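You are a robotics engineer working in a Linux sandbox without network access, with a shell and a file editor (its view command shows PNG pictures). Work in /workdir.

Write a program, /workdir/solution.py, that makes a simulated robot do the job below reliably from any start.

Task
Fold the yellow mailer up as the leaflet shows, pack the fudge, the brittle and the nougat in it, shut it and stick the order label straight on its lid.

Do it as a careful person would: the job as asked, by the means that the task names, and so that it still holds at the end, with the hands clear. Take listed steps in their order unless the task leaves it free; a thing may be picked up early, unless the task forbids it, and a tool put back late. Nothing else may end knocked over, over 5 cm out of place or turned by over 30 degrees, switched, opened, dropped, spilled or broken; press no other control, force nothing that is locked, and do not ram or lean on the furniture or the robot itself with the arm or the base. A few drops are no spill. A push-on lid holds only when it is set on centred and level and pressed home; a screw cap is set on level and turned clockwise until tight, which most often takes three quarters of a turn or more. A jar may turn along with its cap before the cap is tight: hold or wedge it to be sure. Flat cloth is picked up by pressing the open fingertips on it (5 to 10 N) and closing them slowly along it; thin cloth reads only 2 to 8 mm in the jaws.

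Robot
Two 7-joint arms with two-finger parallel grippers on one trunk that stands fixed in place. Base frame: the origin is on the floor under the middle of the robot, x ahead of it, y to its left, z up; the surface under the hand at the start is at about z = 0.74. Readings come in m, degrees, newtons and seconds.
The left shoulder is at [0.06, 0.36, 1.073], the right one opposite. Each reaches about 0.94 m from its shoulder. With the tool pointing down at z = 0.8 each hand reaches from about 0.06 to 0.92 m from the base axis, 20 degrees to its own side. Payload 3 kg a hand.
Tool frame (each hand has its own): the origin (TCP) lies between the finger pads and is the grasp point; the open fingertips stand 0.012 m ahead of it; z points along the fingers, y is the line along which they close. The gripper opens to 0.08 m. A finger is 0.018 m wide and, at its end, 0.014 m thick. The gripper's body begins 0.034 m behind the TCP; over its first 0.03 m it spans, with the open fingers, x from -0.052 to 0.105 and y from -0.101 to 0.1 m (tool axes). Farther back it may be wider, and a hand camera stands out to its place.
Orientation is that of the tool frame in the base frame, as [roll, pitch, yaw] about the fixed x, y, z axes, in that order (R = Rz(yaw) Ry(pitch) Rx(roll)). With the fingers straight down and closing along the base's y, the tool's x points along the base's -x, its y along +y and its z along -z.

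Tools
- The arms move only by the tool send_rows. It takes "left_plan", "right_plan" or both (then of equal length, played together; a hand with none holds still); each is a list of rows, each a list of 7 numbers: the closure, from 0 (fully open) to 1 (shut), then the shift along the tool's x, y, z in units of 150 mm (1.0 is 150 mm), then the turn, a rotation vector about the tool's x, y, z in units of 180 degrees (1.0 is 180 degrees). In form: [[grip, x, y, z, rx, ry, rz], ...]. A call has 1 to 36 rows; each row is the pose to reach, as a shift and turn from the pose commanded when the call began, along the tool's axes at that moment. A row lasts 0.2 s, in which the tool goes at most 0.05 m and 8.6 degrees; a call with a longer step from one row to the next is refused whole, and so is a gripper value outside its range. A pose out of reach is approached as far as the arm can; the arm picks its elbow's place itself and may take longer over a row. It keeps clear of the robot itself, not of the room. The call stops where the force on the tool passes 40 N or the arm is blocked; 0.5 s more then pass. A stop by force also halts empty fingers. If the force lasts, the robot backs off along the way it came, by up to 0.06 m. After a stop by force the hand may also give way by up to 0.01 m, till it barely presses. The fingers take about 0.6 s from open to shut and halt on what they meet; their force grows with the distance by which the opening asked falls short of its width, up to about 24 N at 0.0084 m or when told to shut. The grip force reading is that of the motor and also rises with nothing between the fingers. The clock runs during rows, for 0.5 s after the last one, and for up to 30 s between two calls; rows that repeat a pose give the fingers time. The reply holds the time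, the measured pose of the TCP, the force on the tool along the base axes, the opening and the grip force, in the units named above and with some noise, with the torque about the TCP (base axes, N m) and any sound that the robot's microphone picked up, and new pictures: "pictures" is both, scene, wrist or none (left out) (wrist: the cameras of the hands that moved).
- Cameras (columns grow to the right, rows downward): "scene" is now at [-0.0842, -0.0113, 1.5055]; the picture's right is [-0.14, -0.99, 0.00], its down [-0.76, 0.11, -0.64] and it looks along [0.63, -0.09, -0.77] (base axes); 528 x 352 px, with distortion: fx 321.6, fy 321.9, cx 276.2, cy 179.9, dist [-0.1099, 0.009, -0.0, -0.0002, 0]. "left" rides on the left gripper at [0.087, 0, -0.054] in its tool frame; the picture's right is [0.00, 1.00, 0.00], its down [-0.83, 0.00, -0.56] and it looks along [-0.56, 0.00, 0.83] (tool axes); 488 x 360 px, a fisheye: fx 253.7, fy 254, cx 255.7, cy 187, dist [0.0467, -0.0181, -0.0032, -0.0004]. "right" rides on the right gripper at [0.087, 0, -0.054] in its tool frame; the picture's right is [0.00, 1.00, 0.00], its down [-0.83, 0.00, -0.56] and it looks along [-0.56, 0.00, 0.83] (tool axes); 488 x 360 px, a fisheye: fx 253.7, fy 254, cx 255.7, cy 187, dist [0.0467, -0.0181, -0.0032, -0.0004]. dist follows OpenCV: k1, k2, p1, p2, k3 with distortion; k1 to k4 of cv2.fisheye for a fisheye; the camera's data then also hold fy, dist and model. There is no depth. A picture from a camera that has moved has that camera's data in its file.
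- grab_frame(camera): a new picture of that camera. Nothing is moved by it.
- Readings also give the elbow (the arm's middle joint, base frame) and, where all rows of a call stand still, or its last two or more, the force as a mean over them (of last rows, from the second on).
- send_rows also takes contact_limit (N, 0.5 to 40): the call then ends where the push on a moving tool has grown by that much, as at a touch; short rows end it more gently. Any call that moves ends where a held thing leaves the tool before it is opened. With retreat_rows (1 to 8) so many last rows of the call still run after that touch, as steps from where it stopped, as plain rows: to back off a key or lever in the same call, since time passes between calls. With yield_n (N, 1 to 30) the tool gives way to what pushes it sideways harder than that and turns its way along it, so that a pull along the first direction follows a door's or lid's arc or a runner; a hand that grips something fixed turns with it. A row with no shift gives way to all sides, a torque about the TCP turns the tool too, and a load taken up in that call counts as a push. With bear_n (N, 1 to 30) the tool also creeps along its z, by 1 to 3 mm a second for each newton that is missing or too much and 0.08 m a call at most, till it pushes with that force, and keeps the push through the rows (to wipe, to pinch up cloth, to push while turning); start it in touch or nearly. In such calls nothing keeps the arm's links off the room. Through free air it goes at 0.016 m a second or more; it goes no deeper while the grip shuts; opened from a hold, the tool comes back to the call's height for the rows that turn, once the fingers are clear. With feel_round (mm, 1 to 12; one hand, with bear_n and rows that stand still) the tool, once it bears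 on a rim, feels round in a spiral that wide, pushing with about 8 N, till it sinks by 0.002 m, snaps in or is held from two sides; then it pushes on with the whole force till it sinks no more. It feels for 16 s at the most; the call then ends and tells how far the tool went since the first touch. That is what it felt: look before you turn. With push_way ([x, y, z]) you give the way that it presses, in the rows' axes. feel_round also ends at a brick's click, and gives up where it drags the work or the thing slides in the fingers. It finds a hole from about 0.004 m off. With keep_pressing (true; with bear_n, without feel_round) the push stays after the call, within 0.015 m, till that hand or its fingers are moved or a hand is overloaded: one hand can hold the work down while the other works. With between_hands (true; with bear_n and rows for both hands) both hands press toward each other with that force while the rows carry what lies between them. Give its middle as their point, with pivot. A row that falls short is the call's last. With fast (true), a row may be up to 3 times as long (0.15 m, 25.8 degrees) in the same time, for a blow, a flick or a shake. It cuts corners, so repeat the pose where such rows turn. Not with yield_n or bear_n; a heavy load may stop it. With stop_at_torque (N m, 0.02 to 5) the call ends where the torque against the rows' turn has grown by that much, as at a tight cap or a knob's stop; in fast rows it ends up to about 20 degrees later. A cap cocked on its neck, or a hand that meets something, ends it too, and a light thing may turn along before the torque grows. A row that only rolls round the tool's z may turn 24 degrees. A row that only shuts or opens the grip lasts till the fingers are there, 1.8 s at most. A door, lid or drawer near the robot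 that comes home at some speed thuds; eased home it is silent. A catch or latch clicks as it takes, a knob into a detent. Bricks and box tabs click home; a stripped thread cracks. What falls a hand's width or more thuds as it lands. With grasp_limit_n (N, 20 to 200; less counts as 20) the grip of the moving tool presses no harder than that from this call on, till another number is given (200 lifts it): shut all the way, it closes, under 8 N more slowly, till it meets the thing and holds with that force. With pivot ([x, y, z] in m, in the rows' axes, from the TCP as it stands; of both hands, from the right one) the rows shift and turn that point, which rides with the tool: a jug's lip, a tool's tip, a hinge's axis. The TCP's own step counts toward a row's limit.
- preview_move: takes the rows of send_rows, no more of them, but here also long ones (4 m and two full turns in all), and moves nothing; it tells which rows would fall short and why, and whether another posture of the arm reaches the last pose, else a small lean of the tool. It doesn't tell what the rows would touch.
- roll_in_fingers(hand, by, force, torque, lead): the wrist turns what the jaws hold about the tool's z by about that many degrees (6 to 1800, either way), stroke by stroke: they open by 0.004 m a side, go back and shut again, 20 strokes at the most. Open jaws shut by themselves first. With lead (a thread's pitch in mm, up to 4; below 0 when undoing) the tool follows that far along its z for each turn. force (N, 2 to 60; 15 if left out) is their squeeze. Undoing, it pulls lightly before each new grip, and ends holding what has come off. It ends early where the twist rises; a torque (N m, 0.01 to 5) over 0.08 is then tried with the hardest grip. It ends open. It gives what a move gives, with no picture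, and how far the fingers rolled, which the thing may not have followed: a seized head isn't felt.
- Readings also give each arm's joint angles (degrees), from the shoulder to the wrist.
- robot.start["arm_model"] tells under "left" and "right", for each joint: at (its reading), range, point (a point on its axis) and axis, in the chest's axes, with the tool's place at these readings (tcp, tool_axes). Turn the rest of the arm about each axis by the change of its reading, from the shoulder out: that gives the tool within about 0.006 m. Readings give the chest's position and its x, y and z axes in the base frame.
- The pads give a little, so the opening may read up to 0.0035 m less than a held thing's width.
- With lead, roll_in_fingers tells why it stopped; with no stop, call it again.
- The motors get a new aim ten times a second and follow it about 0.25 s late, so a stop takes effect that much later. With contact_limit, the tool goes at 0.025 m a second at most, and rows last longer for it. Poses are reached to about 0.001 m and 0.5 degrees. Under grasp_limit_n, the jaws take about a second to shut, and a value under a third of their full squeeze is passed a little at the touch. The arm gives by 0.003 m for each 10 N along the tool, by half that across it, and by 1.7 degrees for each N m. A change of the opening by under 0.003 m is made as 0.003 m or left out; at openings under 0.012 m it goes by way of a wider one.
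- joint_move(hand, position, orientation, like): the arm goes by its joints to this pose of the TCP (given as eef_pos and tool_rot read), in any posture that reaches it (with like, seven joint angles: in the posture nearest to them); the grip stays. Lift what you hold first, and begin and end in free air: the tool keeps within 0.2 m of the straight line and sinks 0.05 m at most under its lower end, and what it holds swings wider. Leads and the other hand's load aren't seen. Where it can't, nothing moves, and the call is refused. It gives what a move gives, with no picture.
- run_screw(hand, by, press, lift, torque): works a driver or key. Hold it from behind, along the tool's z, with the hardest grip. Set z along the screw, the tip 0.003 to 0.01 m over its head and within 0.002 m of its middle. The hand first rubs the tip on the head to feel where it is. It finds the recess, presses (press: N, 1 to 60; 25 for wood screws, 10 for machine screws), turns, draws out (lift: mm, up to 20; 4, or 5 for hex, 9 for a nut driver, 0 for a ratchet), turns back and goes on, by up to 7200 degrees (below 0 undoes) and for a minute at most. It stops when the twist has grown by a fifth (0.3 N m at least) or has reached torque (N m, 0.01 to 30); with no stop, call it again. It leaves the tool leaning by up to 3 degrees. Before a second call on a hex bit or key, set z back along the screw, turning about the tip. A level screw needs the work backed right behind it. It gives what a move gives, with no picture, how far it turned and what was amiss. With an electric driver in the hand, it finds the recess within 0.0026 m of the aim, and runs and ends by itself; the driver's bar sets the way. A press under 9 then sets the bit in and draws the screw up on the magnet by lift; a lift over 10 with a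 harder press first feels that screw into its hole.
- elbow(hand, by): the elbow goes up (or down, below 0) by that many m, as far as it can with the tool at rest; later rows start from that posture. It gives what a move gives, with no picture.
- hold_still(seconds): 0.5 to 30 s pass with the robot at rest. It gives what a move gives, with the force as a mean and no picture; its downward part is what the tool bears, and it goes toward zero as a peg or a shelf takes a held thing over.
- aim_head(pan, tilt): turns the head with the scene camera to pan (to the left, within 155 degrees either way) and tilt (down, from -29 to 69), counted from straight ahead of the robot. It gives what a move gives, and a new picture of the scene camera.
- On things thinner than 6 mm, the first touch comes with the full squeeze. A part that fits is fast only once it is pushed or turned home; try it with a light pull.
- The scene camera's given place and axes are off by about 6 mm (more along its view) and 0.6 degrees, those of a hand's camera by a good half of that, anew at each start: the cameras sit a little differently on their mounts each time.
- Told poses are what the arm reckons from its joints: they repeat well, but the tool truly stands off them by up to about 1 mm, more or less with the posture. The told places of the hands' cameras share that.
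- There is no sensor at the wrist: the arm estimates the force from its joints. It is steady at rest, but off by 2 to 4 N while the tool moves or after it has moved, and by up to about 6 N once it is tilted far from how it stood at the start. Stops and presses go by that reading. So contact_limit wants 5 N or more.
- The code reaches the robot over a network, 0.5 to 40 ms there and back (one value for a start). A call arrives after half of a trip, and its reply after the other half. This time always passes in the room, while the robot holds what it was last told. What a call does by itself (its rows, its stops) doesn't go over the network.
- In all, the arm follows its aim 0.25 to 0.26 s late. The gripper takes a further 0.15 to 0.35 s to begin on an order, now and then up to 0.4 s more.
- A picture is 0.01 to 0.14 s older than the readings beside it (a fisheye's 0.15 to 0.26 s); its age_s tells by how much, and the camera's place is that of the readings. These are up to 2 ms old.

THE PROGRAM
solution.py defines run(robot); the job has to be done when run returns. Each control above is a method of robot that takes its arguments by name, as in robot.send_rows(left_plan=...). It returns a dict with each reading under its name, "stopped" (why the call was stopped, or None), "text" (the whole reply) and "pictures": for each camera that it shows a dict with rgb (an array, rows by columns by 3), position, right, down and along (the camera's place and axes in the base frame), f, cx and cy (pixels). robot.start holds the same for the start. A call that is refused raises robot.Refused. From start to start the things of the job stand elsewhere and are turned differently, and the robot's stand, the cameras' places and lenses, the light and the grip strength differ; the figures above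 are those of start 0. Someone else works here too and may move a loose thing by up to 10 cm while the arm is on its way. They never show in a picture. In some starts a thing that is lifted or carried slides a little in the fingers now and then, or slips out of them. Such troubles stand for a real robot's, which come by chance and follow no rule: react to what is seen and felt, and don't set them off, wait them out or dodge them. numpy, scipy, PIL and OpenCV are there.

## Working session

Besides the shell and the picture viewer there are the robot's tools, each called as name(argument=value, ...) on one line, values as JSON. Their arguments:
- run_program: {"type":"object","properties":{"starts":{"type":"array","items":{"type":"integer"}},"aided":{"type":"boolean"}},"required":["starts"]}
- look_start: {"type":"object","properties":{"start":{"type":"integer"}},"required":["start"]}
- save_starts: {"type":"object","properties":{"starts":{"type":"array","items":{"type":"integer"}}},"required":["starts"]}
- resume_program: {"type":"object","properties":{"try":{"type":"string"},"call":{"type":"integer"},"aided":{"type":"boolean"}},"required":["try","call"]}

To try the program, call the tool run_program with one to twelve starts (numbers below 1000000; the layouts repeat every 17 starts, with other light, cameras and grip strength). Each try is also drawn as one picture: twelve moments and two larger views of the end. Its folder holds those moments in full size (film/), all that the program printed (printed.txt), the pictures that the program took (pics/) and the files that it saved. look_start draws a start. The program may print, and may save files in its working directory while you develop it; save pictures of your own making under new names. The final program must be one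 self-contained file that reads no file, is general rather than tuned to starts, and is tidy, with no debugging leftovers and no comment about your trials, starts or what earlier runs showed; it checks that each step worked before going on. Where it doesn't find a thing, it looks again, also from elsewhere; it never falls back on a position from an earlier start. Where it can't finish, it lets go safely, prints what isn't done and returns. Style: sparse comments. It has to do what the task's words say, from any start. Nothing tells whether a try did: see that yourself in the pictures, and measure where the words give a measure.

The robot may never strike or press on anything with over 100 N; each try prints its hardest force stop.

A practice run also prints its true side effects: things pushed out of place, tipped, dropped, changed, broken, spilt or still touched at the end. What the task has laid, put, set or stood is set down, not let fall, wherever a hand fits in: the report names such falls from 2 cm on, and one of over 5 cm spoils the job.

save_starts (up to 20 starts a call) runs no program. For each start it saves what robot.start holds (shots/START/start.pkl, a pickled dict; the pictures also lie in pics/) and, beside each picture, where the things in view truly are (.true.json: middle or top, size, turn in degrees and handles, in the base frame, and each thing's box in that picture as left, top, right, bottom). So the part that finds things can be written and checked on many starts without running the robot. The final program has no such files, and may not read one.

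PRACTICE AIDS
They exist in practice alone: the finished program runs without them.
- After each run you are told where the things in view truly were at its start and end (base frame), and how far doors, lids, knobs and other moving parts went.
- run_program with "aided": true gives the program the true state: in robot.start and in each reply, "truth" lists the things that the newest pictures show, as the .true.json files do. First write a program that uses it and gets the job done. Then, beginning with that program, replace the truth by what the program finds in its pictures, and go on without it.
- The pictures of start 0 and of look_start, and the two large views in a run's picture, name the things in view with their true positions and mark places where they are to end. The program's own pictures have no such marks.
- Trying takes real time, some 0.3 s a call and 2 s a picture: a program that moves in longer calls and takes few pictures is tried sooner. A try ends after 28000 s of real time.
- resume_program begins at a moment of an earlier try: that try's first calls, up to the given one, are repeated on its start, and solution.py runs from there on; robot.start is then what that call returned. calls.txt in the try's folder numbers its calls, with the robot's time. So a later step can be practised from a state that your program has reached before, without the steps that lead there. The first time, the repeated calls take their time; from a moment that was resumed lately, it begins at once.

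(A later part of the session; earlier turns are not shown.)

```bash
cd /workdir; cat src/b_vision.py src/e_plan.py; cat dev/dbg.py
```

```text
def rectangle(u0, u1, v0, v1):
    return [(u0, v0), (u1, v0), (u1, v1), (u0, v1)]


def dieline():
    """Each panel of the flat mailer: the panel it hangs on, a point and the axis of its crease, its outline."""
    ear = np.array([(95, 61), (145, 61), (149, 65), (149, 99), (124, 114), (95, 115.5)])
    wing = np.array([(87, 120), (100, 123), (112, 132), (125, 150), (135, 168), (135, 207), (87, 224)])
    corner = np.array([(81, 232.7), (81, 266), (79, 274), (73, 282), (62, 285.5)])
    notch = [(10 * cos(t), 10 * sin(t) - 117.3) for t in range(180, -1, -45)]
    panels = {'floor': (None, (0, 0), (1, 0), rectangle(-98.3, 98.3, -58.9, 58.9)),
              'front': ('floor', (0, -58.9), (-1, 0), [(-95, -58.9), (-95, -117.3), *notch, (95, -117.3), (95, -58.9)]),
              'back': ('floor', (0, 58.9), (1, 0), rectangle(-95, 95, 58.9, 118.4)),
              'lid': ('back', (0, 118.4), (1, 0), rectangle(-87, 87, 118.4, 232.7)),
              'flap': ('lid', (0, 232.7), (1, 0), [*corner, *corner[::-1] * (-1, 1)])}
    for side in (1, -1):
        for name, parent, u, shape in (
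                ('front ear', 'front', 94.9, ear * (1, -1)), ('back ear', 'back', 94.9, ear), ('wing', 'lid', 87, wing),
                ('outer', 'floor', 98.3, rectangle(98.3, 157.4, -60, 60)),
                ('top', ('outer', side), 157.4, rectangle(157.4, 164.1, -56, 56)),
                ('inner', ('top', side), 164.1, [(164.1, -56), (222, -53), (222, 53), (164.1, 56)])):
            panels[name, side] = parent, (side * u, 0), (0, -side), np.array(shape) * (side, 1)
    return panels


def rim(shape, step=6):
    """Points along an outline, and the outward normal at each."""
    a = np.c_[shape, np.zeros(len(shape))]
    b = np.roll(a, -1, 0)
    sense = np.sign(np.cross(a, b)[:, 2].sum())
    points, normals = [], []
    for p, q in zip(a, b):
        n = int(np.ceil(np.linalg.norm(q - p) / step))
        points += list(p + np.arange(n)[:, None] / n * (q - p))
        normals += [sense * np.cross(q - p, (0, 0, 1)) / np.linalg.norm(q - p)] * n
    return np.array(points), np.array(normals)


PANELS = dieline()
RIMS = {name: rim(panel[3]) for name, panel in PANELS.items()}
CARD = 2.8


class Mailer:
    """Where the mailer's floor lies and how far each crease is folded."""

    def __init__(self, frame, folds=None):
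        self.frame, self.folds = frame, {**dict.fromkeys(list(PANELS)[1:], 0.), **(folds or {})}

    def but(self, frame=None, folds=None):
        return Mailer(frame or self.frame, {**self.folds, **(folds or {})})

    def faces(self):
        """Per panel its outline, the outward normals and the normal of its face, in the room."""
        placed, faces = {None: (self.frame.R, self.frame.world((0, 0, CARD / 2)))}, []
        for name, (parent, point, axis, _) in PANELS.items():
            R, origin = placed[parent]
            fold, point = turn(self.folds.get(name, 0) * np.array([*axis, 0])), np.array([*point, 0])
            R, origin = placed[name] = R @ fold, origin + R @ (point - fold @ point)
            faces.append((RIMS[name][0] @ R.T + origin, RIMS[name][1] @ R.T, R[:, 2]))
        return faces


def sample(image, pixels, outside=0):
    x, y = (np.float32(pixels[..., i]).reshape(len(pixels), -1) for i in (0, 1))
    values = cv2.remap(image, x, y, cv2.INTER_LINEAR, borderValue=outside)
    return values.reshape(pixels.shape[:-1] + image.shape[2:])


def coolness(rgb):
    return (rgb[..., 2] - rgb[..., 0]) / (rgb.sum(2) + 30)


class View:
    """A picture, balanced on the table's blue. `mount` is its camera's shift, turn and edge bias against what is told."""

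    def __init__(self, picture, mount):
        self.picture, self.mount = picture, mount
        self.place = 1000 * np.array(picture['position'])
        self.axes = np.array([picture[k] for k in ('right', 'down', 'along')]).T
        rgb = np.float32(picture['rgb'])
        cool = coolness(cv2.blur(rgb, (5, 5)))
        table = cool >= 0.7 * np.percentile(np.r_[cool[cool > 0.03], 0.1], 70)
        self.rgb = rgb * np.float32((100, 126, 160) / np.median(rgb[table], 0)) if table.mean() > 0.03 else rgb
        soft = cv2.GaussianBlur(self.rgb, (0, 0), 0.6)
        self.hue, self.saturation, self.value = cv2.cvtColor(soft / 160, cv2.COLOR_RGB2HSV).transpose(2, 0, 1)
        self.blue = np.float32((coolness(soft) > 0.075) & (abs(self.hue - 215) < 30))
        self.yellow = np.float32((abs(self.hue - 48) < 12) & (self.saturation > 0.5) & (self.value > 0.15))
        self.yellowness = self.rgb[..., :2].min(2) - self.rgb[..., 2]

    def project(self, points):
        d = ((points - self.place) @ self.axes - self.mount[:3]) @ turn(self.mount[3:6])
        c, k = self.picture, self.picture['dist']
        radius = np.hypot(d[..., 0], d[..., 1]) + 1e-9
        t = np.minimum(np.arctan2(radius, d[..., 2]), 1.3 if c['model'] == 'fisheye' else 1.0)
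        if c['model'] == 'fisheye':
            xy = d[..., :2] * (t * np.polyval([*k[3::-1], 1], t * t) / radius)[..., None]
        else:
            xy = d[..., :2] * (np.tan(t) / radius)[..., None]
            r2 = (xy * xy).sum(-1, keepdims=True)
            skew = np.array([k[3], k[2]])
            xy = xy * (np.polyval([k[4], k[1], k[0], 1], r2) + 2 * xy @ skew[:, None]) + r2 * skew
        return xy * (c['f'], c['fy']) + (c['cx'], c['cy'])

    def plan(self, image, frame, u, v, h):
        """The image as a map of the level plane at height h, with rows along u and columns along v."""
        return sample(image, self.project(frame.world(np.stack(np.broadcast_arrays(u[:, None], v, h), -1))))

    def lit(self, faces, thickness):
        return np.vstack([p + np.sign((self.place - p[0]) @ face) * face * thickness / 2 for p, _, face in faces])

    def mask(self, faces):
        mask = np.zeros(self.blue.shape, np.uint8)
        ends = np.cumsum([len(face[0]) for face in faces])
        for outline in np.split(np.int32(self.project(self.lit(faces, CARD)) * 8), ends[:-1]):
            cv2.fillPoly(mask, [outline], 1, shift=3)
        return mask

    def match(self, faces):
        return float(((self.yellow - self.blue) * self.mask(faces)).sum())

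    def edges(self, faces, thickness, reach, shade, inside, outside):
        """Which outline points show as an edge within reach pixels, where, the normals there, and how many should."""
        points, normals = self.lit(faces, thickness), np.vstack([face[1] for face in faces])
        planes = np.vstack([np.cross(n, face) for _, n, face in faces])
        at = self.project(points)
        along = self.project(points + planes) - at
        across = along[:, ::-1] * (1, -1) / (np.linalg.norm(along, axis=1, keepdims=True) + 1e-9)
        across *= np.sign(((self.project(points + normals) - at) * across).sum(1, keepdims=True))
        bare = sample(np.float32(self.mask(faces)), at[:, None] + across[:, None] * [[2.5], [5]], 1).max(1) < 0.5
        steps = np.arange(-reach - 5, reach + 5.1, 0.5)
        lines = at[:, None] + across[:, None] * steps[:, None]
        profile, ins, outs = (sample(image, lines) for image in (shade, inside, outside))
        drop = profile[:, 8:-12] - profile[:, 12:-8]
        good = drop * (ins[:, 6:-14] > 0.5) * (np.maximum(outs[:, 15:-5], outs[:, 20:]) > 0.5)
        good *= 1 - 0.4 * abs(steps[10:-10]) / reach
        best = good.argmax(1)
        k = np.flatnonzero(bare & (good.max(1) > 12) & (best > 0) & (best < drop.shape[1] - 1))
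        a, b, c = (drop[k, best[k] + i] for i in (-1, 0, 1))
        shift = steps[10 + best[k]] + np.clip(0.25 * (c - a) / np.maximum(2 * b - a - c, 1e-3), -0.5, 0.5)
        due = bare & (sample(np.maximum(inside, outside), lines[:, [len(steps) // 2 - 6, len(steps) // 2 + 6]]).min(1) > 0.5)
        return k, at[k] + across[k] * shift[:, None], across[k], due


def fit(views, faces, start, spread, thickness, images, reaches=(10, 6, 4, 3, 3)):
    """Fits the outline faces(x) to the edges in the views. Returns x, its errors and the share of edges that agree."""
    x = np.array(start, float)
    for reach in reaches:
        now = faces(x)
        found = [view.edges(now, thickness, reach, *images(view)) for view in views]

        def misses(y):
            shape = faces(y)
            return [((view.project(view.lit(shape, thickness)[k]) - at) * across).sum(1) + view.mount[6]
                    for view, (k, at, across, _) in zip(views, found)]
        miss = np.concatenate(misses(x))
        J = np.array([(np.concatenate(misses(x + d)) - miss) / 0.01 for d in 0.01 * np.eye(len(x))]).T
        step, prior = np.zeros(len(x)), 1 / np.square(spread)
        for scale in np.geomspace(reach, reach / 5, 6):
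            weights = 0.5 / (1 + np.square((miss + J @ step) / scale))
            H = J.T * weights @ J + np.diag(prior)
            step = -np.linalg.solve(H, J.T @ (weights * miss) + prior * (x - start))
        x += step
    near = sum((due[k] & (abs(m) < 1.5)).sum() for m, (k, _, _, due) in zip(misses(x), found))
    return x, np.sqrt(np.diag(np.linalg.inv(H))), near / max(sum(f[3].sum() for f in found), 40)


def card_images(view):
    return view.yellowness, view.yellow, view.blue


def slide(views, box, reach, swing):
    """The nearby place at which the mailer covers the most yellow and the least table."""
    for step, by in ((15, 6), (5, 2), (2, 1)):
        faces = box.faces()
        points = np.vstack([np.vstack([0.9 * p[::3] + 0.1 * p.mean(0), 0.5 * (p[::8] + p.mean(0))]) for p, _, _ in faces])
        middle = points.mean(0) * (1, 1, 0)
        line = np.arange(-(reach // step), reach // step + 1) * step
        shifts = np.array([(x, y, 0) for x in line for y in line])
        angles = np.arange(-(swing // by), swing // by + 1) * by
        scores = np.array([sum(sample(view.yellow - view.blue, view.project(
            (points - middle) @ spin(a).T + middle + shifts[:, None])).sum(1) for view in views) for a in angles])
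        i, j = np.unravel_index(np.argmax(scores - 0.01 * (abs(angles)[:, None] + abs(shifts).sum(1))), scores.shape)
        box = box.but(Frame(spin(angles[i]) @ (box.frame.o - middle) + middle + shifts[j], box.frame.yaw + angles[i]))
        reach, swing = step, by
    return box


def refine(views, box, loose):
    """The mailer fitted to the views with the creases in `loose` free, and the share of its edges that agree."""
    def shaped(x):
        return box.but(Frame((*x[:2], TABLE), x[2]), dict(zip(loose, x[3:])))
    start = [*box.frame.o[:2], box.frame.yaw, *(box.folds[name] for name in loose)]
    x, _, share = fit(views, lambda x: shaped(x).faces(), start, [20, 20, 10, *loose.values()], CARD, card_images)
    return shaped(x), share


def calibrate(views, box):
    """Fits the flat mailer and all the cameras' mounts together."""
    mounts = list({id(view.mount): view.mount for view in views}.values())
    spread = [(4, 4, 4, 0.5, 0.5, 0.5, 0.3)] * len(mounts)

    def faces(x):
        for mount, values in zip(mounts, x[3:].reshape(-1, 7)):
            mount[:] = values
        return Mailer(Frame((*x[:2], TABLE), x[2])).faces()
    start = np.r_[box.frame.o[:2], box.frame.yaw, np.zeros(7 * len(mounts))]
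    x, _, share = fit(views, faces, start, np.r_[30, 30, 10, np.ravel(spread)], CARD, card_images, (16, 10, 6, 4, 3, 3))
    return Mailer(Frame((*x[:2], TABLE), x[2])), share


def find_blank(view):
    x, y = np.arange(100, 1000, 5.), np.arange(-700, 700, 5.)
    blobs, count = ndimage.label(ndimage.binary_opening(view.plan(view.yellow, ROOM, x, y, CARD) > 0.5, iterations=2))
    sizes = np.bincount(blobs.ravel(), minlength=2)[1:] * 25
    if sizes.max() < 40000:
        return None
    i, j = np.mean(np.nonzero(blobs == sizes.argmax() + 1), 1)
    return slide([view], Mailer(Frame((x[0] + 5 * i, y[0] + 5 * j - 50, TABLE), 0)), 45, 180)


def track(views, box, guesses):
    """Follows the mailer from its last known state, with a wider search if it is not found close by."""
    loose = {**dict.fromkeys(box.folds, 2), **{name: 15 for guess in guesses for name in guess[0]}}
    best = box, -1

    def choose(box):
        for guess in guesses:
            box = max((box.but(folds=folds) for folds in guess), key=lambda b: sum(view.match(b.faces()) for view in views))
        return box
    box = choose(box)
    for reach, swing in ((0, 0), (30, 6), (135, 42)):
        found = refine(views, choose(slide(views, box, reach, swing)) if reach else box, loose)
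        best = max(best, found, key=lambda pair: pair[1])
        if best[1] > 0.8:
            break
    return best


HAND_SHAPE = np.array([(x, y, z) for z, xs, ys in ((-34, (-15, 15), (-100, -50, 0, 50, 100)), (-75, (-31, 31), (-100, 0, 100)),
                                                   (-45, (-52,), (-18, 18)), (-35, (70, 105), (-20, 20)), (-75, (105,), (0,)),
                                                   (-140, (-45, 45), (-45, 45)), (-220, (-50, 50), (-50, 50)))
                       for x in xs for y in ys])


def hand_points(pose):
    tips = [(x, y * (pose.gap / 2 + 14), TIP) for x in (-9, 9) for y in (-1, 1)]
    return np.vstack([HAND_SHAPE, tips]) @ pose.R.T + pose.p


def excess(x, limit, scale):
    return np.square(np.maximum(x - limit, 0) / scale)


class Sweep:
    """The room and the reach that the gestures play(arms, frame) need, and the headings at which the arms suit them."""

    def __init__(self, play, folds=None, yaw=0, slack=180):
        self.yaw, self.slack, rehearsal = yaw, slack, Rehearsal()
        play(rehearsal, ROOM)
        poses = {hand: list({id(s[hand]): s[hand] for s in rehearsal.steps if hand in s}.values()) for hand in rehearsal.aim}
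        card = [face[0] for face in Mailer(ROOM, folds).faces()] if folds else []
        points = np.vstack([hand_points(pose) for way in poses.values() for pose in way] + card) - ROOM.o
        points = points[np.argsort(points[:, 2])]
        self.points = points[np.unique(np.round(points[:, :2] / 15), axis=0, return_index=True)[1]]
        self.poses = {hand: self.pack(way[::len(way) // 60 + 1]) for hand, way in poses.items()}

    @staticmethod
    def pack(poses):
        up = np.array([-pose.R[:, 2] for pose in poses])
        return np.array([pose.p - ROOM.o for pose in poses]) + 207 * up, up, np.array([pose.az for pose in poses])

    def clearance(self, table, origins, yaw):
        points = self.points @ spin(yaw).T
        low, tall = points[points[:, 2] < FEEDER + 8], points[points[:, 2] < 275]
        tall = tall - 0.3 * tall[:, 2:] * (1, 0, 0)
        return np.minimum(table.room('feeder', origins[:, None] + low).min(1, initial=999),
                          table.room('leaflet', origins[:, None] + tall).min(1, initial=999))

    def strain(self, origins, yaw):
        cost = 0
        for hand, (wrist, up, az) in self.poses.items():
            wrist, up = origins[:, None] + wrist @ spin(yaw).T, up @ spin(yaw).T
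            out = wrist - SHOULDER[hand]
            along = (out * up).sum(2)
            stretch = np.hypot(along, np.sqrt((out * out).sum(2) - along ** 2) - 88)
            cost += (excess(stretch, 680, 12) + excess(-stretch, -270, 30) + excess(-wrist[..., 0], -270, 20) +
                     excess(abs(wrist_turn(hand, wrist, az + yaw)), 140, 6)).max(1)
        return cost

    def cost(self, table, origins, yaw, wanted=30, rim=110):
        askew = excess(abs(wrap(yaw - self.yaw)), self.slack, 4)
        if askew > 50:
            return np.full(len(origins), 1e4 + askew)
        overhang = -table.room('edge', origins[:, None] + self.points[self.points[:, 2] < 8] @ spin(yaw).T).min(1, initial=999)
        return (askew + self.strain(origins, yaw) + excess(-self.clearance(table, origins, yaw), -wanted, 6) +
                excess(overhang, 0, 40) + excess(-table.room('edge', origins), -rim, 15))

    def cost_at(self, table, frame):
        return float(self.cost(table, frame.o[None], frame.yaw)[0])

    def low_points(self, frame):
        return frame.world(self.points[self.points[:, 2] < 35])


def plan_drag(table, box, goals, holds):
    """The cheapest way to bring the mailer to where one of the goals has room: the hold's key and the frames on the way."""
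    pivot = np.array([0, 0 if box.folds['back'] > 60 else 48, 0])
    start = box.frame.world(pivot)
    x, y = (np.arange(start[i] - (start[i] - low) // 15 * 15, high, 15) for i, low, high in ((0, 330, 780), (1, -300, 300)))
    yaws = -90 + wrap(box.frame.yaw + 90) + np.arange(-240, 241, 6)
    yaws = yaws[abs(yaws + 90) < 186]
    places = spots(ROOM, x, y).reshape(-1, 3)
    shape = len(yaws), len(x), len(y)
    first = tuple(np.argmin(abs(axis - value)) for axis, value in ((wrap(yaws - box.frame.yaw), 0), (x, start[0]), (y, start[1])))

    def costs(sweep):
        return np.array([sweep.cost(table, places - spin(yaw) @ pivot, yaw) for yaw in yaws]).reshape(shape)
    ends, best = np.min([costs(goal) for goal in goals], 0) + excess(abs(y), 30, 150), (np.inf,)
    moves = np.indices((3, 3, 3)).reshape(3, -1).T - 1
    lengths = 0.06 * np.linalg.norm(moves * (1.5, 1, 1), axis=1)
    for key, hold in holds.items():
        toll = 0.2 * costs(hold)
        total = np.full(shape, 1e6)
        total[first] = 5 * toll[first]
        for _ in range(70):
            total = np.minimum(total, ndimage.grey_erosion(total, structure=-lengths.reshape(3, 3, 3), mode='nearest') + toll)
        price, way = (total + ends).min(), [np.array(np.unravel_index((total + ends).argmin(), shape))]
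        if price < best[0]:
            while tuple(way[-1]) != first:
                near = np.clip(way[-1] + moves, 0, np.array(shape) - 1)
                way.append(near[np.argmin(total[tuple(near.T)] + lengths + 1e6 * (near == way[-1]).all(1))])
            way = np.array([(x[i], y[j], yaws[k]) for k, i, j in way[::-1]])
            way[1:-1] = (way[:-2] + way[1:-1] + way[2:]) / 3
            best = price, key, [Frame(np.array([*p, TABLE]) - spin(yaw) @ pivot, yaw) for *p, yaw in way]
    return best[1:]

import pickle, time, traceback
LOG=[]; KNOWN={}; DATA=[]; T0=time.time(); TRUST=True
def log(*a):
    LOG.append(' '.join(str(x) for x in a)); open('log.txt','w').write('\n'.join(LOG)+'\n')
def short(n): return ''.join(w[0] for w in n[14:].split())
KEY={'front':'fw','back':'bw','lid':'l','flap':'tf'}
for s_,n_ in ((1,'r'),(-1,'l')): KEY.update({(k_,s_):n_+v_ for k_,v_ in (('front ear','fe'),('back ear','be'),('wing','lw'),('outer','ow'),('top','wt'),('inner','iw'))})
def note(r):
    for t in r.get('truth') or []: KNOWN[t['name']]=t
def angs(r): return {short(t['name']):t['now'] for t in r.get('truth') or [] if 'now' in t}
def frame_of(t): return Frame((t['centre'][0]*1000,t['centre'][1]*1000,740),t['yaw'])
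def fmt(v): return '['+','.join('%.0f'%x if abs(x)>=9.5 else '%.1f'%x for x in v)+']'
def rep(a,tag):
    if not isinstance(a,Arms): return
    tag=re.sub(r'\{.*\}','',tag); tag=re.sub(r'np.float64\((-?\d+)\.\d*\)',r'\1',re.sub(r'<[^>]*object[^>]*>','',tag)); r=a.reply; note(r); t=KNOWN.get('yellow mailer'); s=''; F=frame_of(t) if t else ROOM
    for h in HANDS:
        p=F.local(a.measured(h).p)
        if p[2]<240: s+=f" {h[0].upper()}{fmt(p)} F{fmt(np.array(r[h+'_contact_force'])@F.R)} g{a.gap(h):.1f}/{r[h+'_grip_force']:.0f}"
    if tag[:2] in('==','ST'): s+=''.join(' '+h[0]+str([round(q) for q in r[h+'_joint angles']]).replace(' ','') for h in HANDS if h+'_joint angles' in r)
    extra=[l[:200] for l in r['text'].split('\n') if 'as far as' in l or 'heard' in l]
    log(tag,r['time_s'],' '.join(f'{k}={v:.0f}' for k,v in angs(r).items() if abs(v)>2.4 and abs(v-90)>2.4),f"<{F.o[0]:.0f},{F.o[1]:.0f} y{F.yaw:.0f} t{t['tilt']}>" if t else '',s,*extra)
class Spy:
    def __init__(s,robot): s.r=robot; s.start=robot.start; s.Refused=robot.Refused; s.fresh={}; s.n=0; note(robot.start)
    def __getattr__(s,name):
        def call(**k):
            r=getattr(s.r,name)(**k); note(r); s.n+=1
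            if name!='grab_frame': s.fresh={}
            s.fresh.update(angs(r)); return r
        return call
def keep(c,kind,views,**more):
    DATA.append(dict(kind=kind,views=[(v.picture,v.mount.copy()) for v in views],known=dict(KNOWN),fresh=dict(c.robot.fresh),t=c.arms.reply['time_s'],**more))
    pickle.dump(DATA[-1],open('look%03d.pkl'%len(DATA),'wb'))
def miss(f,name,span=360):
    return fmt([*frame_of(KNOWN[name]).local(f.o)[:2],wrap(f.yaw-KNOWN[name]['yaw'],span)]) if f and name in KNOWN else (f and fmt([*f.o[:2],f.yaw]))
def seen(c,views,guesses,box,share):
    keep(c,'look',views,guesses=guesses,prior=(c.box.frame.o,c.box.frame.yaw,c.box.folds)); A=c.robot.fresh
    names={n for g in guesses for n in g[0]}|{n for n in KEY if abs(A.get(KEY[n],box.folds[n])-box.folds[n])>5}
    log(f'look#{len(DATA)} call {c.robot.n} t={c.arms.reply["time_s"]} rt={time.time()-T0:.0f} share={share:.2f}',miss(box.frame,'yellow mailer'),*[f"{KEY[n]}={box.folds[n]:.0f}/{A.get(KEY[n],np.nan):.0f}" for n in KEY if n in names])
    if TRUST or not A: return box,share
    F=frame_of(KNOWN['yellow mailer'])
    return box.but(F if apart(F,box.frame)>6 else None,{n:A[KEY[n]] for n in KEY if abs(A.get(KEY[n],box.folds[n])-box.folds[n])>5}),1
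def surveyed(c,views,share):
    keep(c,'survey',views); log('survey',c.arms.reply['time_s'],round(share,2),miss(c.box.frame,'yellow mailer'),miss(c.label,'order label'))
def preview(a,hand,*way):
    path=a.interpolate({hand:way},60,20)[hand]
    t=a.robot.preview_move(**{hand+'_plan':a.rows(hand,path[:36])})['text']; return f'{len(path)} '+t[:260].replace('\n',' ')

def sighted(c,name,view,found):
    keep(c,'sweet',[view],name=name); log(f'sweet#{len(DATA)}',name,miss(found,name,180))
def planned(c,hold,frames,costs,now):
    log(f'plan rt={time.time()-T0:.0f}',hold,len(frames),fmt([*frames[-1].o[:2],frames[-1].yaw]),min(costs,key=costs.get),'%.1f now %.1f'%(min(costs.values()),now))
def packed(c,name):
    keep(c,'packed',c.views('left'),name=name)
    t=KNOWN.get(name)
    if t: B=frame_of(KNOWN['yellow mailer']); log('packed',name,fmt(B.local(1000*np.array(t['centre']))),round(wrap(t['yaw']-B.yaw,180)),t.get('tilt'))
def labelled(c,view,found,share):
    keep(c,'label',[view]); log(f'label#{len(DATA)} share={share:.2f}',miss(found,'order label'),fmt([*c.box.frame.local(found.o)[:2],wrap(found.yaw-c.box.frame.yaw)]))
def state(c):
    fr=lambda f:(f.o,f.yaw)
    return dict(maps=c.table.maps,box=fr(c.box.frame),folds=c.box.folds,label=fr(c.label),sweets={k:fr(f) for k,f in c.sweets.items()},mounts=c.mounts)
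def restore(c,d):
    c.table=Table.__new__(Table); c.table.maps=d['maps']; c.box=Mailer(Frame(*d['box']),d['folds']); c.label=Frame(*d['label'])
    c.sweets={k:Frame(*f) for k,f in d['sweets'].items()}; c.mounts=d['mounts']
FIRST,LAST,SAVED=0,6,None
def staged(c,steps):
    def wrapped(i,name,f):
        def g():
            f(); pickle.dump(state(c),open(f'cell{i}.pkl','wb')); log(f'#### {name} done, call {c.robot.n}, t={c.arms.reply["time_s"]}, rt={time.time()-T0:.0f}')
        return name,g
    if SAVED: restore(c,SAVED)
    return [wrapped(i,*s) for i,s in enumerate(steps) if FIRST<=i<=LAST]
```

```bash
cd /workdir; RUN=061 W=170 ./lg 1 | head -90
```

```text
/workdir/runs/061_start1
survey 13.2 1.0 [-0.5,0.5,0.2] [-1.0,-1.0,5.0]
#### find the things done, call 16, t=13.2,
plan None 12 [543,85,-164] ('right', 1) 0.0 now 10274.1
sweet#2 fudge [2.9,-0.2,1.0]
gripped 35.2  <448,45 y-98 t0>  L[0.3,-0.1,2.2] R[1.6,0.2,-0.1]
down 39.7  <448,45 y-98 t0>  L[-0.4,-1.6,1.5] R[1.7,0.9,0.8]
sweet#3 brittle [1.1,0.0,-1.0]
gripped 54.1  <448,45 y-98 t0>  L[-0.1,-0.6,0.0] R[0.9,-0.9,-0.4]
down 58.1  <448,45 y-98 t0>  L[-0.6,-0.4,-1.1] R[1.4,0.8,0.3]
look#4 call 55 t=66.1 share=0.99 [-0.1,0.6,0.1]
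== shove(<<run_path>.Frame object at 0x7f7e1c369da0>,) 66.1  <448,45 y-98 t0>  L[0.5,-0.1,-0.5] R[0.5,0.8,0.0] l[22,12,10,151,23,10,-59] r[29,24,2,126,18,29,-97]
shove 67.7  <448,45 y-98 t0>  L[-0.6,0.2,-2.1] R[2.0,0.2,0.4]
shove 69.6  <448,45 y-98 t0>  L[-1.5,-3.1,13] R[3.0,-4.1,11]
shove 73.4  <502,71 y-137 t0>  L[3.4,-7.3,13] R[2.4,3.9,9.4]
shove 74.3  <502,71 y-137 t0>  L[-0.6,-0.5,-1.5] R[-0.5,1.2,-2.4]
look#5 call 65 t=78.0 share=1.00 [-0.5,-0.8,-0.3]
look#6 call 71 t=82.8 share=0.98 [-0.3,-0.6,-0.3]
== shove(<<run_path>.Frame object at 0x7f7e1c36a190>,) 82.8  <502,71 y-137 t0>  L[0.7,-1.5,-0.4] R[1.1,1.7,0.3] l[7,17,19,144,6,13,-51] r[44,29,-15,119,31,35,-104]
shove 84.5  <502,71 y-137 t0>  L[0.0,-0.6,0.0] R[0.9,1.7,1.3]
shove 86.5  <502,71 y-137 t0>  L[-0.4,-5.0,8.6] R[4.2,-0.1,12]
STOP stopped in row 5 (left hand): the force on the tool passed its limit at 40 N off 12 88.1  <506,73 y-141 t0>  L[-0.8,-0.2,-0.6] R[4.3,1.0,3.1] l[7,30,16,138,0,7,-56] 
shove 91.2  <533,89 y-163 t0>  L[6.2,-3.8,12] R[-4.4,4.3,8.9]
shove 92.2  <533,89 y-163 t0>  L[-1.2,0.2,-2.0] R[0.1,3.6,-2.0]
look#7 call 82 t=96.0 share=1.00 [-0.6,-0.6,0.1]
== elbow 101.3  <533,89 y-163 t0>  l[-18,-6,24,136,4,50,-88] r[19,-37,-14,157,-10,59,-57] right hand: row 1
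look#8 call 92 t=107.1 share=0.99 [-0.7,-0.9,-0.0]
== crack_front('left',) 107.1  <533,89 y-163 t0>  L[0.4,-0.7,-1.0] R[0.6,1.2,-1.6] l[-12,16,25,142,-16,25,-25] r[33,36,5,106,24,35,-90]
hold 113.3  <535,87 y-163 t0>  L[1.3,-1.0,-2.3] R[2.8,2.6,13]
pre 114.2  <535,87 y-163 t0>  L[2.1,-7.8,1.8] R[2.5,2.4,13]
top 118.4 fw=40 <536,85 y-163 t0>  L[0.2,-7.3,-0.6] R[1.9,5.7,12]
hold 122.4 fw=17 <536,87 y-163 t0>  L[0.8,-1.6,-0.1] R[0.3,6.4,12]
in 126.9 fw=17 <536,87 y-163 t0>  L[0.3,-1.0,-1.1] R[0.0,5.9,11]
f135 132.3 fw=129 <536,87 y-163 t0>  L[-0.4,-4.3,3.2] R[0.3,6.3,12]
held 145.2 fw=155 lfe=-60 rfe=-60 <536,87 y-163 t0>  L[1.6,2.5,11] R[-0.6,5.7,11]
look#9 call 114 t=153.9 share=1.00 [-0.6,-0.8,0.0] fw=91/92 rfe=-33/-32 lfe=-31/-32
#### fold the front wall done, call 114, t=153.9,
== elbow 159.7 rfe=-32 <535,87 y-163 t0>  l[-157,37,162,157,-12,59,-55] r[34,0,-9,129,0,51,-65] left hand: row 1
== unwound 166.4 rfe=-32 <535,87 y-163 t0>  l[36,-40,-30,156,-21,62,-47] r[34,0,-9,129,0,51,-65]
== elbow 167.6 rfe=-32 <535,87 y-163 t0>  l[18,-36,-13,157,-9,59,-58] r[34,0,-9,129,0,51,-65] left hand: row 1
look#10 call 126 t=172.3 share=0.92 [-0.5,0.2,-0.0]
== crack_back('right',) 172.3 lfe=-32 rfe=-32 <535,87 y-163 t0>  L[0.9,0.1,-2.7] R[1.1,0.1,2.0] l[30,21,-2,130,-4,32,-41] r[26,28,-11,119,10,33,-118]
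hold 178.5 lfe=-32 rfe=-32 <535,90 y-163 t0>  L[5.3,-7.6,21] R[0.7,1.5,-0.1]
pre 179.3 lfe=-32 rfe=-32 <535,90 y-163 t0>  L[5.2,-7.4,21] R[2.3,4.3,1.3]
STOP stopped in row 8 (left hand): the force on the tool passed its limit at 40 N off 10 181.3 lfe=-32 rfe=-32 <534,91 y-163 t0>  L[0.6,0.1,0.5] R[1.9,0.4,0.7] l[30,32,-2
hold 187.8 lfe=-32 rfe=-32 <535,89 y-163 t0>  L[1.7,-6.6,15] R[-1.2,2.2,-0.9]
in 192.1 lfe=-32 rfe=-32 <535,89 y-163 t0>  L[1.7,-6.0,15] R[1.3,2.4,0.6]
b84 198.5 lfe=-32 rfe=-32 <535,89 y-163 t0>  L[2.2,-6.1,15] R[1.0,1.2,0.1]
rest 203.7 lfe=-32 rfe=-32 <535,89 y-163 t0>  L[1.9,-7.6,16] R[-0.8,0.2,1.0]
look#11 call 147 t=209.3 share=0.99 [-0.4,-0.6,-0.0] bw=-1/-0 l=2/0 rbe=-0/0 lbe=1
look#12 call 155 t=216.7 share=0.92 [-0.1,0.4,-0.1]
== crack_back('right',) 216.7 lfe=-32 rfe=-32 <535,89 y-163 t0>  L[-0.4,-0.2,-0.5] R[-0.2,1.3,-0.5] l[29,21,-1,130,-4,32,-41] r[18,27,-2,120,2,33,-112]
hold 223.8 lfe=-32 rfe=-32 <534,91 y-163 t0>  L[4.3,-6.7,18] R[0.1,-0.9,1.9]
pre 224.5 lfe=-32 rfe=-32 <534,91 y-163 t0>  L[4.4,-6.8,18] R[1.1,3.2,-0.5]
top 230.6 tf=5 bw=23 l=15 lfe=-32 rfe=-32 <535,91 y-163 t0>  L[3.8,-5.9,17] R[-1.5,5.7,0.3]
hold 235.3 bw=5 lfe=-32 rfe=-32 <535,90 y-163 t0>  L[3.2,-6.8,19] R[-0.1,0.9,1.3]
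in 238.7 bw=5 lfe=-32 rfe=-32 <536,90 y-163 t0>  L[3.2,-5.3,18] R[-0.1,2.4,-1.2]
STOP stopped in row 5 (left hand): the force on the tool passed its limit at 40 N off 16 240.2 bw=7 rfe=-32 lfe=-32 <536,92 y-163 t0>  L[0.6,-0.8,3.1] R[-0.4,2.6,0.7] l[2
b84 245.7 tf=4 bw=72 l=15 lfe=-32 rfe=-32 <536,92 y-163 t0>  L[1.4,-3.6,15] R[0.1,3.0,-1.5]
rest 251.1 bw=33 lfe=-32 rfe=-32 l=4 <536,92 y-163 t0>  L[1.3,-3.1,15] R[1.4,3.0,-1.0]
look#13 call 177 t=256.7 share=0.98 [-0.3,0.1,-0.2] bw=32/33 l=5/4 rbe=-0/0 lbe=1
look#14 call 185 t=264.2 share=0.91 [-0.1,0.2,-0.1]
== fold_back('right', 1, 30, 153) 264.2 lfe=-32 l=4 bw=33 <535,93 y-163 t0>  L[0.0,-0.3,-1.1] R[-1.6,1.7,-0.5] l[21,48,-6,79,14,66,-154] r[-9,26,16,114,34,54,-125]
hold 267.9 lfe=-32 l=4 bw=33 <536,92 y-163 t0>  L[2.8,-1.6,7.4] R[-1.2,1.3,-0.6]
in 273.7 lfe=-32 l=4 bw=33 <536,92 y-163 t0>  L[3.1,-1.8,7.9] R[0.0,1.8,-0.9]
STOP  off 117 276.8 l=12 lfe=-32 bw=83 <536,92 y-163 t0>  L[3.2,-1.8,7.7] R[-1.6,4.7,-2.7] l[20,57,-4,76,14,60,-155] r[9,21,25,115,36,42,-102] right hand: row 13 (row 13:
BLOCKED out of reach
== unwound 291.9 rfe=-30 lfe=-32 l=3 <516,209 y-172 t36>  l[36,-41,-30,156,-22,62,-47] r[4,10,24,111,34,58,-97]
== elbow 293.1 rfe=-30 lfe=-32 l=3 <516,209 y-172 t36>  l[18,-36,-13,157,-9,59,-58] r[4,10,24,111,34,58,-97] left hand: row 1
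== unwound 297.1 rfe=-30 lfe=-32 bw=35 <516,209 y-172 t36>  l[18,-36,-13,157,-9,59,-58] r[36,-41,-30,156,-22,62,-47]
== elbow 298.3 rfe=-30 lfe=-32 bw=35 <516,209 y-172 t36>  l[18,-36,-13,157,-9,59,-58] r[18,-37,-13,157,-9,59,-58] right hand: row 1
look#15 call 205 t=300.8 share=0.13 [32,52,0.2] bw=33 l=-13/3 rbe=0 lbe=-10 low=-6/0
BLOCKED the mailer is not in sight
== unwound 305.1 rfe=-30 lfe=-32 l=3 <516,209 y-172 t36>  l[36,-41,-30,156,-22,62,-47] r[31,1,-6,128,0,51,-65]
== elbow 306.3 rfe=-30 lfe=-32 l=3 <516,209 y-172 t36>  l[19,-37,-13,157,-9,59,-57] r[31,1,-6,128,0,51,-65] left hand: row 1
== unwound 309.1 rfe=-30 lfe=-32 bw=35 <516,209 y-172 t36>  l[19,-37,-13,157,-9,59,-57] r[36,-41,-30,156,-22,62,-47]
== elbow 310.3 rfe=-30 lfe=-32 bw=35 <516,209 y-172 t36>  l[19,-37,-13,157,-9,59,-57] r[18,-36,-13,157,-9,59,-58] right hand: row 1
look#16 call 216 t=312.8 share=0.13 [31,52,0.2] bw=33 l=-12/3 rbe=0 lbe=-11 low=-5/0
BLOCKED the mailer is not in sight
== unwound 316.9 rfe=-30 lfe=-32 l=3 <516,209 y-172 t36>  l[36,-41,-30,156,-22,62,-47] r[32,1,-7,128,0,51,-65]
== elbow 318.2 rfe=-30 lfe=-32 l=3 <516,209 y-172 t36>  l[18,-36,-13,157,-9,59,-58] r[32,1,-7,128,0,51,-65] left hand: row 1
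== unwound 321.1 rfe=-30 lfe=-32 bw=35 <516,209 y-172 t36>  l[18,-36,-13,157,-9,59,-58] r[36,-41,-30,156,-22,62,-47]
== elbow 322.3 rfe=-30 lfe=-32 bw=35 <516,209 y-172 t36>  l[18,-36,-13,157,-9,59,-58] r[18,-36,-12,157,-9,59,-58] right hand: row 1
look#17 call 227 t=324.8 share=0.12 [31,52,0.1] bw=33 l=-12/3 rbe=0 lbe=-11 low=-5/0
Traceback (most recent call last):
<run_path>.Blocked: the mailer is not in sight
== unwound 330.6 rfe=-30 lfe=-32 l=3 <516,209 y-172 t36>  l[36,-41,-30,156,-22,62,-47] r[31,1,-6,128,0,51,-65]
== elbow 331.8 rfe=-30 lfe=-32 l=3 <516,209 y-172 t36>  l[18,-36,-13,157,-9,59,-58] r[31,1,-6,128,0,51,-65] left hand: row 1
== unwound 334.6 rfe=-30 lfe=-32 bw=35 <516,209 y-172 t36>  l[18,-37,-13,157,-9,59,-58] r[36,-41,-30,156,-22,62,-47]
== elbow 335.8 rfe=-30 lfe=-32 bw=35 <516,209 y-172 t36>  l[18,-37,-13,157,-9,59,-58] r[18,-36,-13,157,-9,59,-58] right hand: row 1
```

```bash
cd /workdir; for s in 0 1 2 3 4 6 7 8 9 11 12 13; do echo "--- $s"; RUN=061 W=420 P=1 ./lg $s 'STOP' | tail -n +2 | head -4| sed -E 's/stopped in //; s/the force on the tool passed its limit at 40 N/F40/'; done
```

```text
--- 0
STOP row 29 (right hand): F40 off 13 217.4 bw=66 l=16 lfe=-32 rfe=-32 <655,-85 y6 t1>  L[-9.0,118,208] F[-0.1,1.7,-2.3] g39.6/0 R[-0.5,-17,17] F[-0.1,-2.0,3.9] g70.0/0 l[-29,38,58,117,-2,23,-61] r[34,46,-10,101,6,35,-78]
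STOP  off 28 374.9 lfe=-32 rfe=-32 bw=82 <555,27 y-90 t0>  L[-73,-59,44] F[-1.7,-0.1,4.4] g2.9/23 R[85,3.8,52] F[0.5,-0.2,-1.6] g41.8/0 l[30,25,1,136,23,15,-81] r[51,34,-14,122,78,11,-59] right hand: row 27 (row 27: the other arm; 0.006 m and 6.0)
STOP  off 43 412.5 rbe=75 lfe=-32 rfe=-32 <551,57 y-92 t0>  L[-74,-58,44] F[0.3,-0.9,5.1] g2.9/24 R[98,-0.5,52] F[2.0,-0.1,-1.2] g48.2/0 l[31,24,-2,138,29,16,-90] r[34,33,6,122,78,4,-72] right hand: row 25 (row 25: the other arm; 0.007 m and 6.0)
STOP  off 47 449.6 rbe=69 lfe=-32 rfe=-32 <549,71 y-95 t0>  L[-76,-59,44] F[-2.3,0.2,5.6] g2.9/24 R[101,0.9,51] F[1.0,0.2,-0.5] g51.0/0 l[31,23,-3,139,30,16,-96] r[37,33,5,121,85,4,-79] right hand: row 24 (row 24: the other arm; 0.005 m and 4.0)
--- 1
STOP row 5 (left hand): F40 off 12 88.1  <506,73 y-141 t0>  L[-44,-48,16] F[-0.8,-0.2,-0.6] g10.0/0 R[45,143,16] F[4.3,1.0,3.1] g0.0/17 l[7,30,16,138,0,7,-56] r[42,38,-12,118,38,27,-104]
STOP row 8 (left hand): F40 off 10 181.3 lfe=-32 rfe=-32 <534,91 y-163 t0>  L[-1.3,-23,16] F[0.6,0.1,0.5] g70.0/0 R[0.3,297,43] F[1.9,0.4,0.7] g0.0/16 l[30,32,-2,127,-5,24,-40] r[27,34,-10,118,12,28,-118]
STOP row 5 (left hand): F40 off 16 240.2 bw=7 rfe=-32 lfe=-32 <536,92 y-163 t0>  L[0.3,-22,16] F[0.6,-0.8,3.1] g70.0/0 R[1.8,292,29] F[-0.4,2.6,0.7] g40.4/0 l[29,32,-1,127,-5,23,-40] r[-1,38,14,115,28,34,-120]
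STOP  off 117 276.8 l=12 lfe=-32 bw=83 <536,92 y-163 t0>  L[-186,-0.5,17] F[3.2,-1.8,7.7] g69.6/0 R[1.4,68,212] F[-1.6,4.7,-2.7] g40.0/0 l[20,57,-4,76,14,60,-155] r[9,21,25,115,36,42,-102] right hand: row 13 (row 13: the other arm; 0.013 m and 1.0)
--- 2
STOP row 8 (right hand): F40 off 21 122.4  <524,-125 y-35 t0>  L[-52,132,16] F[0.9,0.4,-0.8] g0.0/23 R[66,-43,17] F[-0.2,-2.0,4.4] g10.0/0 l[17,40,16,116,-4,19,-58] r[19,31,1,131,30,17,-100]
STOP row 6 (right hand): F40 off 21 123.9  <529,-114 y-29 t0>  L[-52,132,16] F[-1.5,0.6,0.5] g0.0/23 R[73,-38,17] F[-1.9,-0.7,-0.5] g0.0/0 l[19,38,14,120,-2,15,-51] r[19,33,1,126,26,21,-102]
STOP  off 8 374.4 rbe=118 lfe=-32 bw=81 rfe=-32 l=5 <555,-37 y-89 t0>  L[-73,-59,44] F[-0.1,0.4,8.4] g3.0/31 R[67,15,53] F[1.7,-0.9,-1.2] g28.0/0 l[31,29,5,130,13,17,-66] r[50,33,-18,126,59,12,-30] right hand: row 32 (row 32: the other arm; 0.007 m and 4.0)
STOP row 4 (right hand): the held thing left the tool off 3 440.8 riw=105 llw=2 rwt=70 lbe=-21 <551,-36 y-87 t0>  L[-124,62,141] F[-0.7,1.8,-0.4] g0.0/24 R[93,-25,33] F[1.1,-0.9,0.5] g14.3/4 l[10,24,13,120,44,33,-105] r[43,29,-14,134,3,11,27]
--- 3
STOP row 4 (left hand): F40 off 15 33.3  <605,26 y-132 t0>  L[-59,-41,17] F[-2.0,-1.0,0.0] g0.0/0 R[51,140,17] F[0.2,-1.4,1.2] g0.0/22 l[17,40,8,115,8,19,-58] r[18,47,4,98,12,35,-96]
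STOP row 5 (left hand): F40 off 16 34.8  <605,33 y-141 t0>  L[-71,-30,17] F[-0.8,-0.1,1.0] g0.0/0 R[52,140,17] F[0.0,-2.2,0.9] g0.0/22 l[12,43,11,108,4,26,-72] r[20,43,3,106,16,28,-85]
STOP row 31 (left hand): the arm was blocked (arm near the other arm) off 8 327.8 rbe=109 lfe=-13 bw=82 rfe=-13 l=4 <519,126 y-95 t0>  L[-75,-58,43] F[-1.9,-1.2,1.1] g2.9/29 R[71,13,53] F[1.2,-0.6,1.4] g33.8/0 l[5,20,15,149,15,10,-92] r[57,36,-12,121,26,5,17]
STOP  off 25 365.8 lfe=-13 rfe=98 rbe=55 <523,160 y-95 t0>  L[-74,-59,44] F[-1.8,0.8,6.5] g2.9/29 R[102,-76,49] F[1.9,-1.7,2.0] g75.7/0 l[34,19,-14,147,46,17,-119] r[42,31,6,122,-7,27,-31] right hand: row 20 (row 20: the other arm; 0.008 m and 0.0)
--- 4
STOP row 6 (left hand): F40 off 17 34.8  <574,113 y-116 t0>  L[-81,-15,17] F[-1.2,1.4,0.8] g10.0/0 R[81,119,17] F[-0.0,-0.4,2.2] g0.0/30 l[10,34,7,125,16,17,-76] r[21,49,10,96,5,33,-80]
STOP row 5 (left hand): F40 off 14 36.3  <572,120 y-125 t0>  L[-82,-14,17] F[0.0,2.2,2.0] g0.0/0 R[82,118,17] F[0.6,-1.4,5.2] g0.0/29 l[7,36,9,122,12,20,-85] r[23,45,8,103,8,27,-71]
STOP row 7 (left hand): F40 off 22 53.4  <579,134 y-157 t0>  L[-37,-53,18] F[2.3,-0.7,4.4] g0.1/0 R[26,148,17] F[1.1,-0.5,0.6] g0.0/33 l[0,35,15,125,3,18,-75] r[30,44,1,104,18,28,-79]
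STOP row 6 (left hand): F40 off 22 55.0  <579,135 y-165 t0>  L[-49,-46,17] F[0.5,1.2,0.6] g0.0/0 R[30,149,17] F[0.7,-0.3,-1.1] g0.0/32 l[-3,38,17,119,-2,24,-85] r[34,41,-1,111,22,21,-68]
--- 6
STOP row 9 (right hand): F40 off 16 91.8  <559,19 y-39 t0>  L[-54,137,17] F[0.7,0.4,-0.8] g0.0/34 R[61,-39,17] F[-0.2,-1.0,2.0] g0.0/34 l[9,37,10,120,10,22,-88] r[25,39,5,115,14,21,-69]
STOP row 3 (right hand): F40 off 16 92.8  <558,17 y-37 t0>  L[-53,139,17] F[1.2,0.5,0.1] g0.0/34 R[65,-36,16] F[-1.2,0.7,0.5] g0.0/0 l[10,36,10,121,11,20,-85] r[24,40,6,114,12,22,-71]
STOP row 11 (left hand): the force on the tool passed its limit at 42 N off 23 431.9 l=141 bw=17 llw=-14 rlw=-14 lfe=-25 <574,-61 y-6 t0>  L[2.4,62,55] F[-1.5,-0.1,7.6] g39.7/0 R[-185,22,18] F[0.4,-0.3,-0.3] g69.2/0 l[11,39,22,113,23,22,-91] r[58,28,-16,140,-50,6,101]
--- 7
STOP row 5 (left hand): the force on the tool changed by as much as was asked; the commanded pose now lies on the row's line, as far along as the tool got off 4 64.0  <574,-169 y21 t0>  L[119,612,24] F[-1.4,-1.1,0.5] g37.4/10 R[-55,-92,220] F[-1.4,-0.9,0.4] g80.0/0 l[-28,22,11,150,-25,10,-131] r[22,1,-13,135,0,44,-80]
STOP  off 20 177.5 bw=67 l=11 rfe=-32 lfe=-32 <656,-144 y11 t1>  L[-8.9,127,207] F[-1.8,27,-6.1] g39.7/0 R[1.1,-22,17] F[-7.9,-4.3,13] g69.0/0 l[-24,42,58,114,-21,20,-38] r[29,43,-11,107,6,30,-88] left hand: row 29 (row 29: the other arm; 0.01 m and 0.0)
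STOP row 4 (left hand): the held thing left the tool off 1 220.2 lfe=-32 rfe=-32 <651,-135 y13 t22>  L[161,528,42] F[-0.2,-2.4,0.1] g34.5/0 l[1,40,-6,107,8,34,-133] r[23,2,-23,127,1,51,-91]
STOP  off 22 264.1 bw=69 l=10 rfe=-32 lfe=-32 <654,-132 y13 t1>  L[-7.1,124,206] F[1.2,23,-7.7] g40.3/0 R[-0.2,-25,17] F[-6.8,-3.9,10] g69.0/0 l[-9,30,44,117,17,17,-64] r[29,43,-10,106,5,31,-88] left hand: row 29 (row 29: the other arm; 0.012 m and 0.0)
--- 8
STOP row 17 (left hand): F40 off 12 184.1 lfe=-33 rfe=-33 <507,95 y165 t0>  L[-0.2,-24,16] F[-0.9,0.2,-0.1] g69.9/0 R[1.4,287,84] F[0.2,2.0,1.0] g0.0/25 l[10,32,16,130,-32,23,-52] r[33,9,-7,154,3,18,-71]
STOP  off 130 315.2 l=14 lfe=-33 bw=78 <507,92 y165 t0>  L[-185,0.5,17] F[4.5,-1.2,9.4] g69.0/0 R[3.8,82,212] F[1.6,2.8,-0.4] g40.3/0 l[17,62,14,68,-11,66,-164] r[98,13,-57,134,77,28,-98] right hand: row 12 (row 12: the other arm; 0.01 m and 1.0)
STOP  off 154 393.5 l=12 lfe=-33 bw=72 <512,72 y166 t0>  L[-186,1.0,17] F[2.2,-2.5,9.3] g69.9/0 R[2.2,107,207] F[1.8,3.9,0.3] g39.4/0 l[42,68,-26,60,30,72,-179] r[144,-12,-105,142,53,13,-90] right hand: row 11 (row 11: the other arm; 0.018 m and 0.0)
--- 9
STOP row 31 (left hand): the arm was blocked (arm near the other arm) off 11 296.8 rbe=107 lfe=-17 bw=80 rfe=-17 <526,99 y-94 t0>  L[-75,-60,44] F[-1.6,2.6,0.2] g2.9/28 R[72,12,53] F[1.7,-0.1,-0.3] g33.6/0 l[4,21,18,147,6,11,-80] r[54,35,-10,123,35,5,4]
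STOP  off 9 334.6 rfe=130 lfe=-17 rbe=55 lbe=-21 <528,123 y-93 t0>  L[-76,-59,44] F[-3.0,0.5,10] g2.9/28 R[84,-73,49] F[3.1,0.3,0.1] g75.6/0 l[32,20,-7,146,40,15,-108] r[39,30,6,124,-7,26,-35] right hand: row 23 (row 23: the other arm; 0.007 m and 0.0)
STOP row 4 (right hand): the held thing left the tool off 3 381.9 riw=106 llw=3 rwt=69 lbe=-17 <527,125 y-92 t0>  L[-124,59,141] F[-1.3,2.7,-0.7] g0.0/22 R[94,-25,34] F[-0.4,-0.7,0.9] g14.1/2 l[26,19,-21,126,52,48,-128] r[47,35,-5,119,-13,23,59]
STOP row 3 (right hand): the held thing left the tool off 0 399.4 riw=96 rwt=72 fw=88 lbe=-17 <525,119 y-92 t1>  L[-130,61,141] F[-2.2,2.6,-0.2] g0.0/22 R[91,-24,34] F[0.4,0.9,2.1] g19.3/2 l[26,19,-21,126,52,48,-128] r[45,34,-3,122,-12,19,57]
--- 11
STOP row 1 (right hand): the held thing left the tool off 1 396.9 riw=110 llw=4 rwt=69 lbe=-21 <522,36 y-84 t0>  L[-125,59,140] F[-0.9,1.5,-0.5] g0.0/28 R[93,-26,35] F[-0.4,-2.1,2.5] g12.3/6 l[-10,17,27,133,46,29,-110] r[59,32,-22,130,4,17,33]
STOP row 3 (right hand): the held thing left the tool off 1 406.5 riw=107 rwt=69 lbe=-21 <522,35 y-83 t0>  L[-125,62,140] F[-0.2,0.4,-0.2] g0.0/27 R[92,-27,34] F[-0.3,-1.2,-0.1] g14.1/2 l[-10,17,27,133,46,29,-110] r[54,31,-17,131,6,14,29]
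STOP row 3 (right hand): the held thing left the tool off 1 416.1 riw=96 rwt=71 lbe=-21 <522,31 y-83 t1>  L[-129,62,140] F[-0.4,0.3,-1.0] g0.0/27 R[89,-27,34] F[0.7,-1.0,0.3] g20.1/1 l[-10,17,27,133,46,29,-110] r[49,30,-12,132,9,11,26]
STOP row 3 (right hand): the held thing left the tool off 1 427.5 riw=96 rwt=71 lbe=-21 <523,30 y-83 t1>  L[-130,61,140] F[-0.4,0.3,0.1] g0.0/27 R[89,-27,34] F[-0.2,-1.5,0.3] g20.1/1 l[-10,17,27,133,46,29,-110] r[48,30,-12,132,8,12,26]
--- 12
STOP row 5 (left hand): the force on the tool changed by as much as was asked; the commanded pose now lies on the row's line, as far along as the tool got off 5 38.6  <667,-107 y29 t0>  L[261,453,25] F[1.8,0.1,1.6] g37.5/11 R[-140,-31,220] F[0.1,1.3,0.4] g79.9/0 l[-1,40,-4,110,5,30,18] r[21,4,-4,131,0,45,-72]
STOP  off 19 304.9 rbe=102 lfe=-31 bw=82 rfe=-31 <556,0 y-89 t0>  L[-74,-59,44] F[-0.1,0.0,7.6] g3.0/45 R[76,11,54] F[1.8,0.5,0.8] g36.2/0 l[31,26,3,134,20,16,-74] r[56,35,-20,123,73,13,-44] right hand: row 29 (row 29: the other arm; 0.004 m and 2.0)
STOP row 5 (right hand): the held thing left the tool off 2 389.8 riw=111 rwt=68 lbe=-17 l=6 <548,39 y-87 t0>  L[-119,68,140] F[0.5,1.9,0.8] g0.0/35 R[94,-25,34] F[0.2,0.3,0.4] g13.8/2 l[16,21,0,122,49,40,-115] r[47,32,-12,125,-11,22,48]
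STOP row 3 (right hand): the held thing left the tool off 0 409.5 riw=107 rwt=70 lbe=-18 <550,35 y-89 t0>  L[-125,62,140] F[1.2,2.2,0.1] g0.0/35 R[94,-25,32] F[0.0,1.0,-0.3] g13.8/2 l[15,21,0,122,49,40,-115] r[42,32,-9,127,-8,17,44]
--- 13
STOP row 10 (right hand): F40 off 13 90.0  <462,-79 y-43 t0>  L[-69,122,17] F[-1.1,0.1,3.2] g0.0/28 R[79,-29,16] F[0.8,0.5,0.8] g1.0/0 l[16,33,16,133,-1,10,-57] r[3,30,19,139,1,10,-75]
STOP row 6 (right hand): F40 off 18 91.6  <466,-78 y-34 t0>  L[-69,123,17] F[0.3,-0.1,2.0] g0.0/28 R[84,-22,17] F[-0.7,-1.1,1.0] g0.0/0 l[20,31,13,137,3,6,-47] r[1,32,20,133,-4,16,-82]
STOP row 6 (right hand): F40 off 23 108.4  <476,-59 y-23 t0>  L[-26,136,17] F[-0.3,1.4,0.8] g0.0/26 R[37,-65,17] F[-0.3,0.3,-0.3] g0.3/0 l[20,32,12,132,14,12,-78] r[5,29,19,141,-4,7,-60]
STOP row 7 (right hand): F40 off 16 199.7 bw=5 l=10 rfe=-33 lfe=-33 <491,-8 y-10 t0>  L[1.2,287,44] F[-0.2,2.1,1.2] g40.3/0 R[1.8,-21,16] F[-2.4,0.3,2.4] g70.7/0 l[-30,31,33,134,29,29,-127] r[7,38,28,122,-40,32,-14]
```

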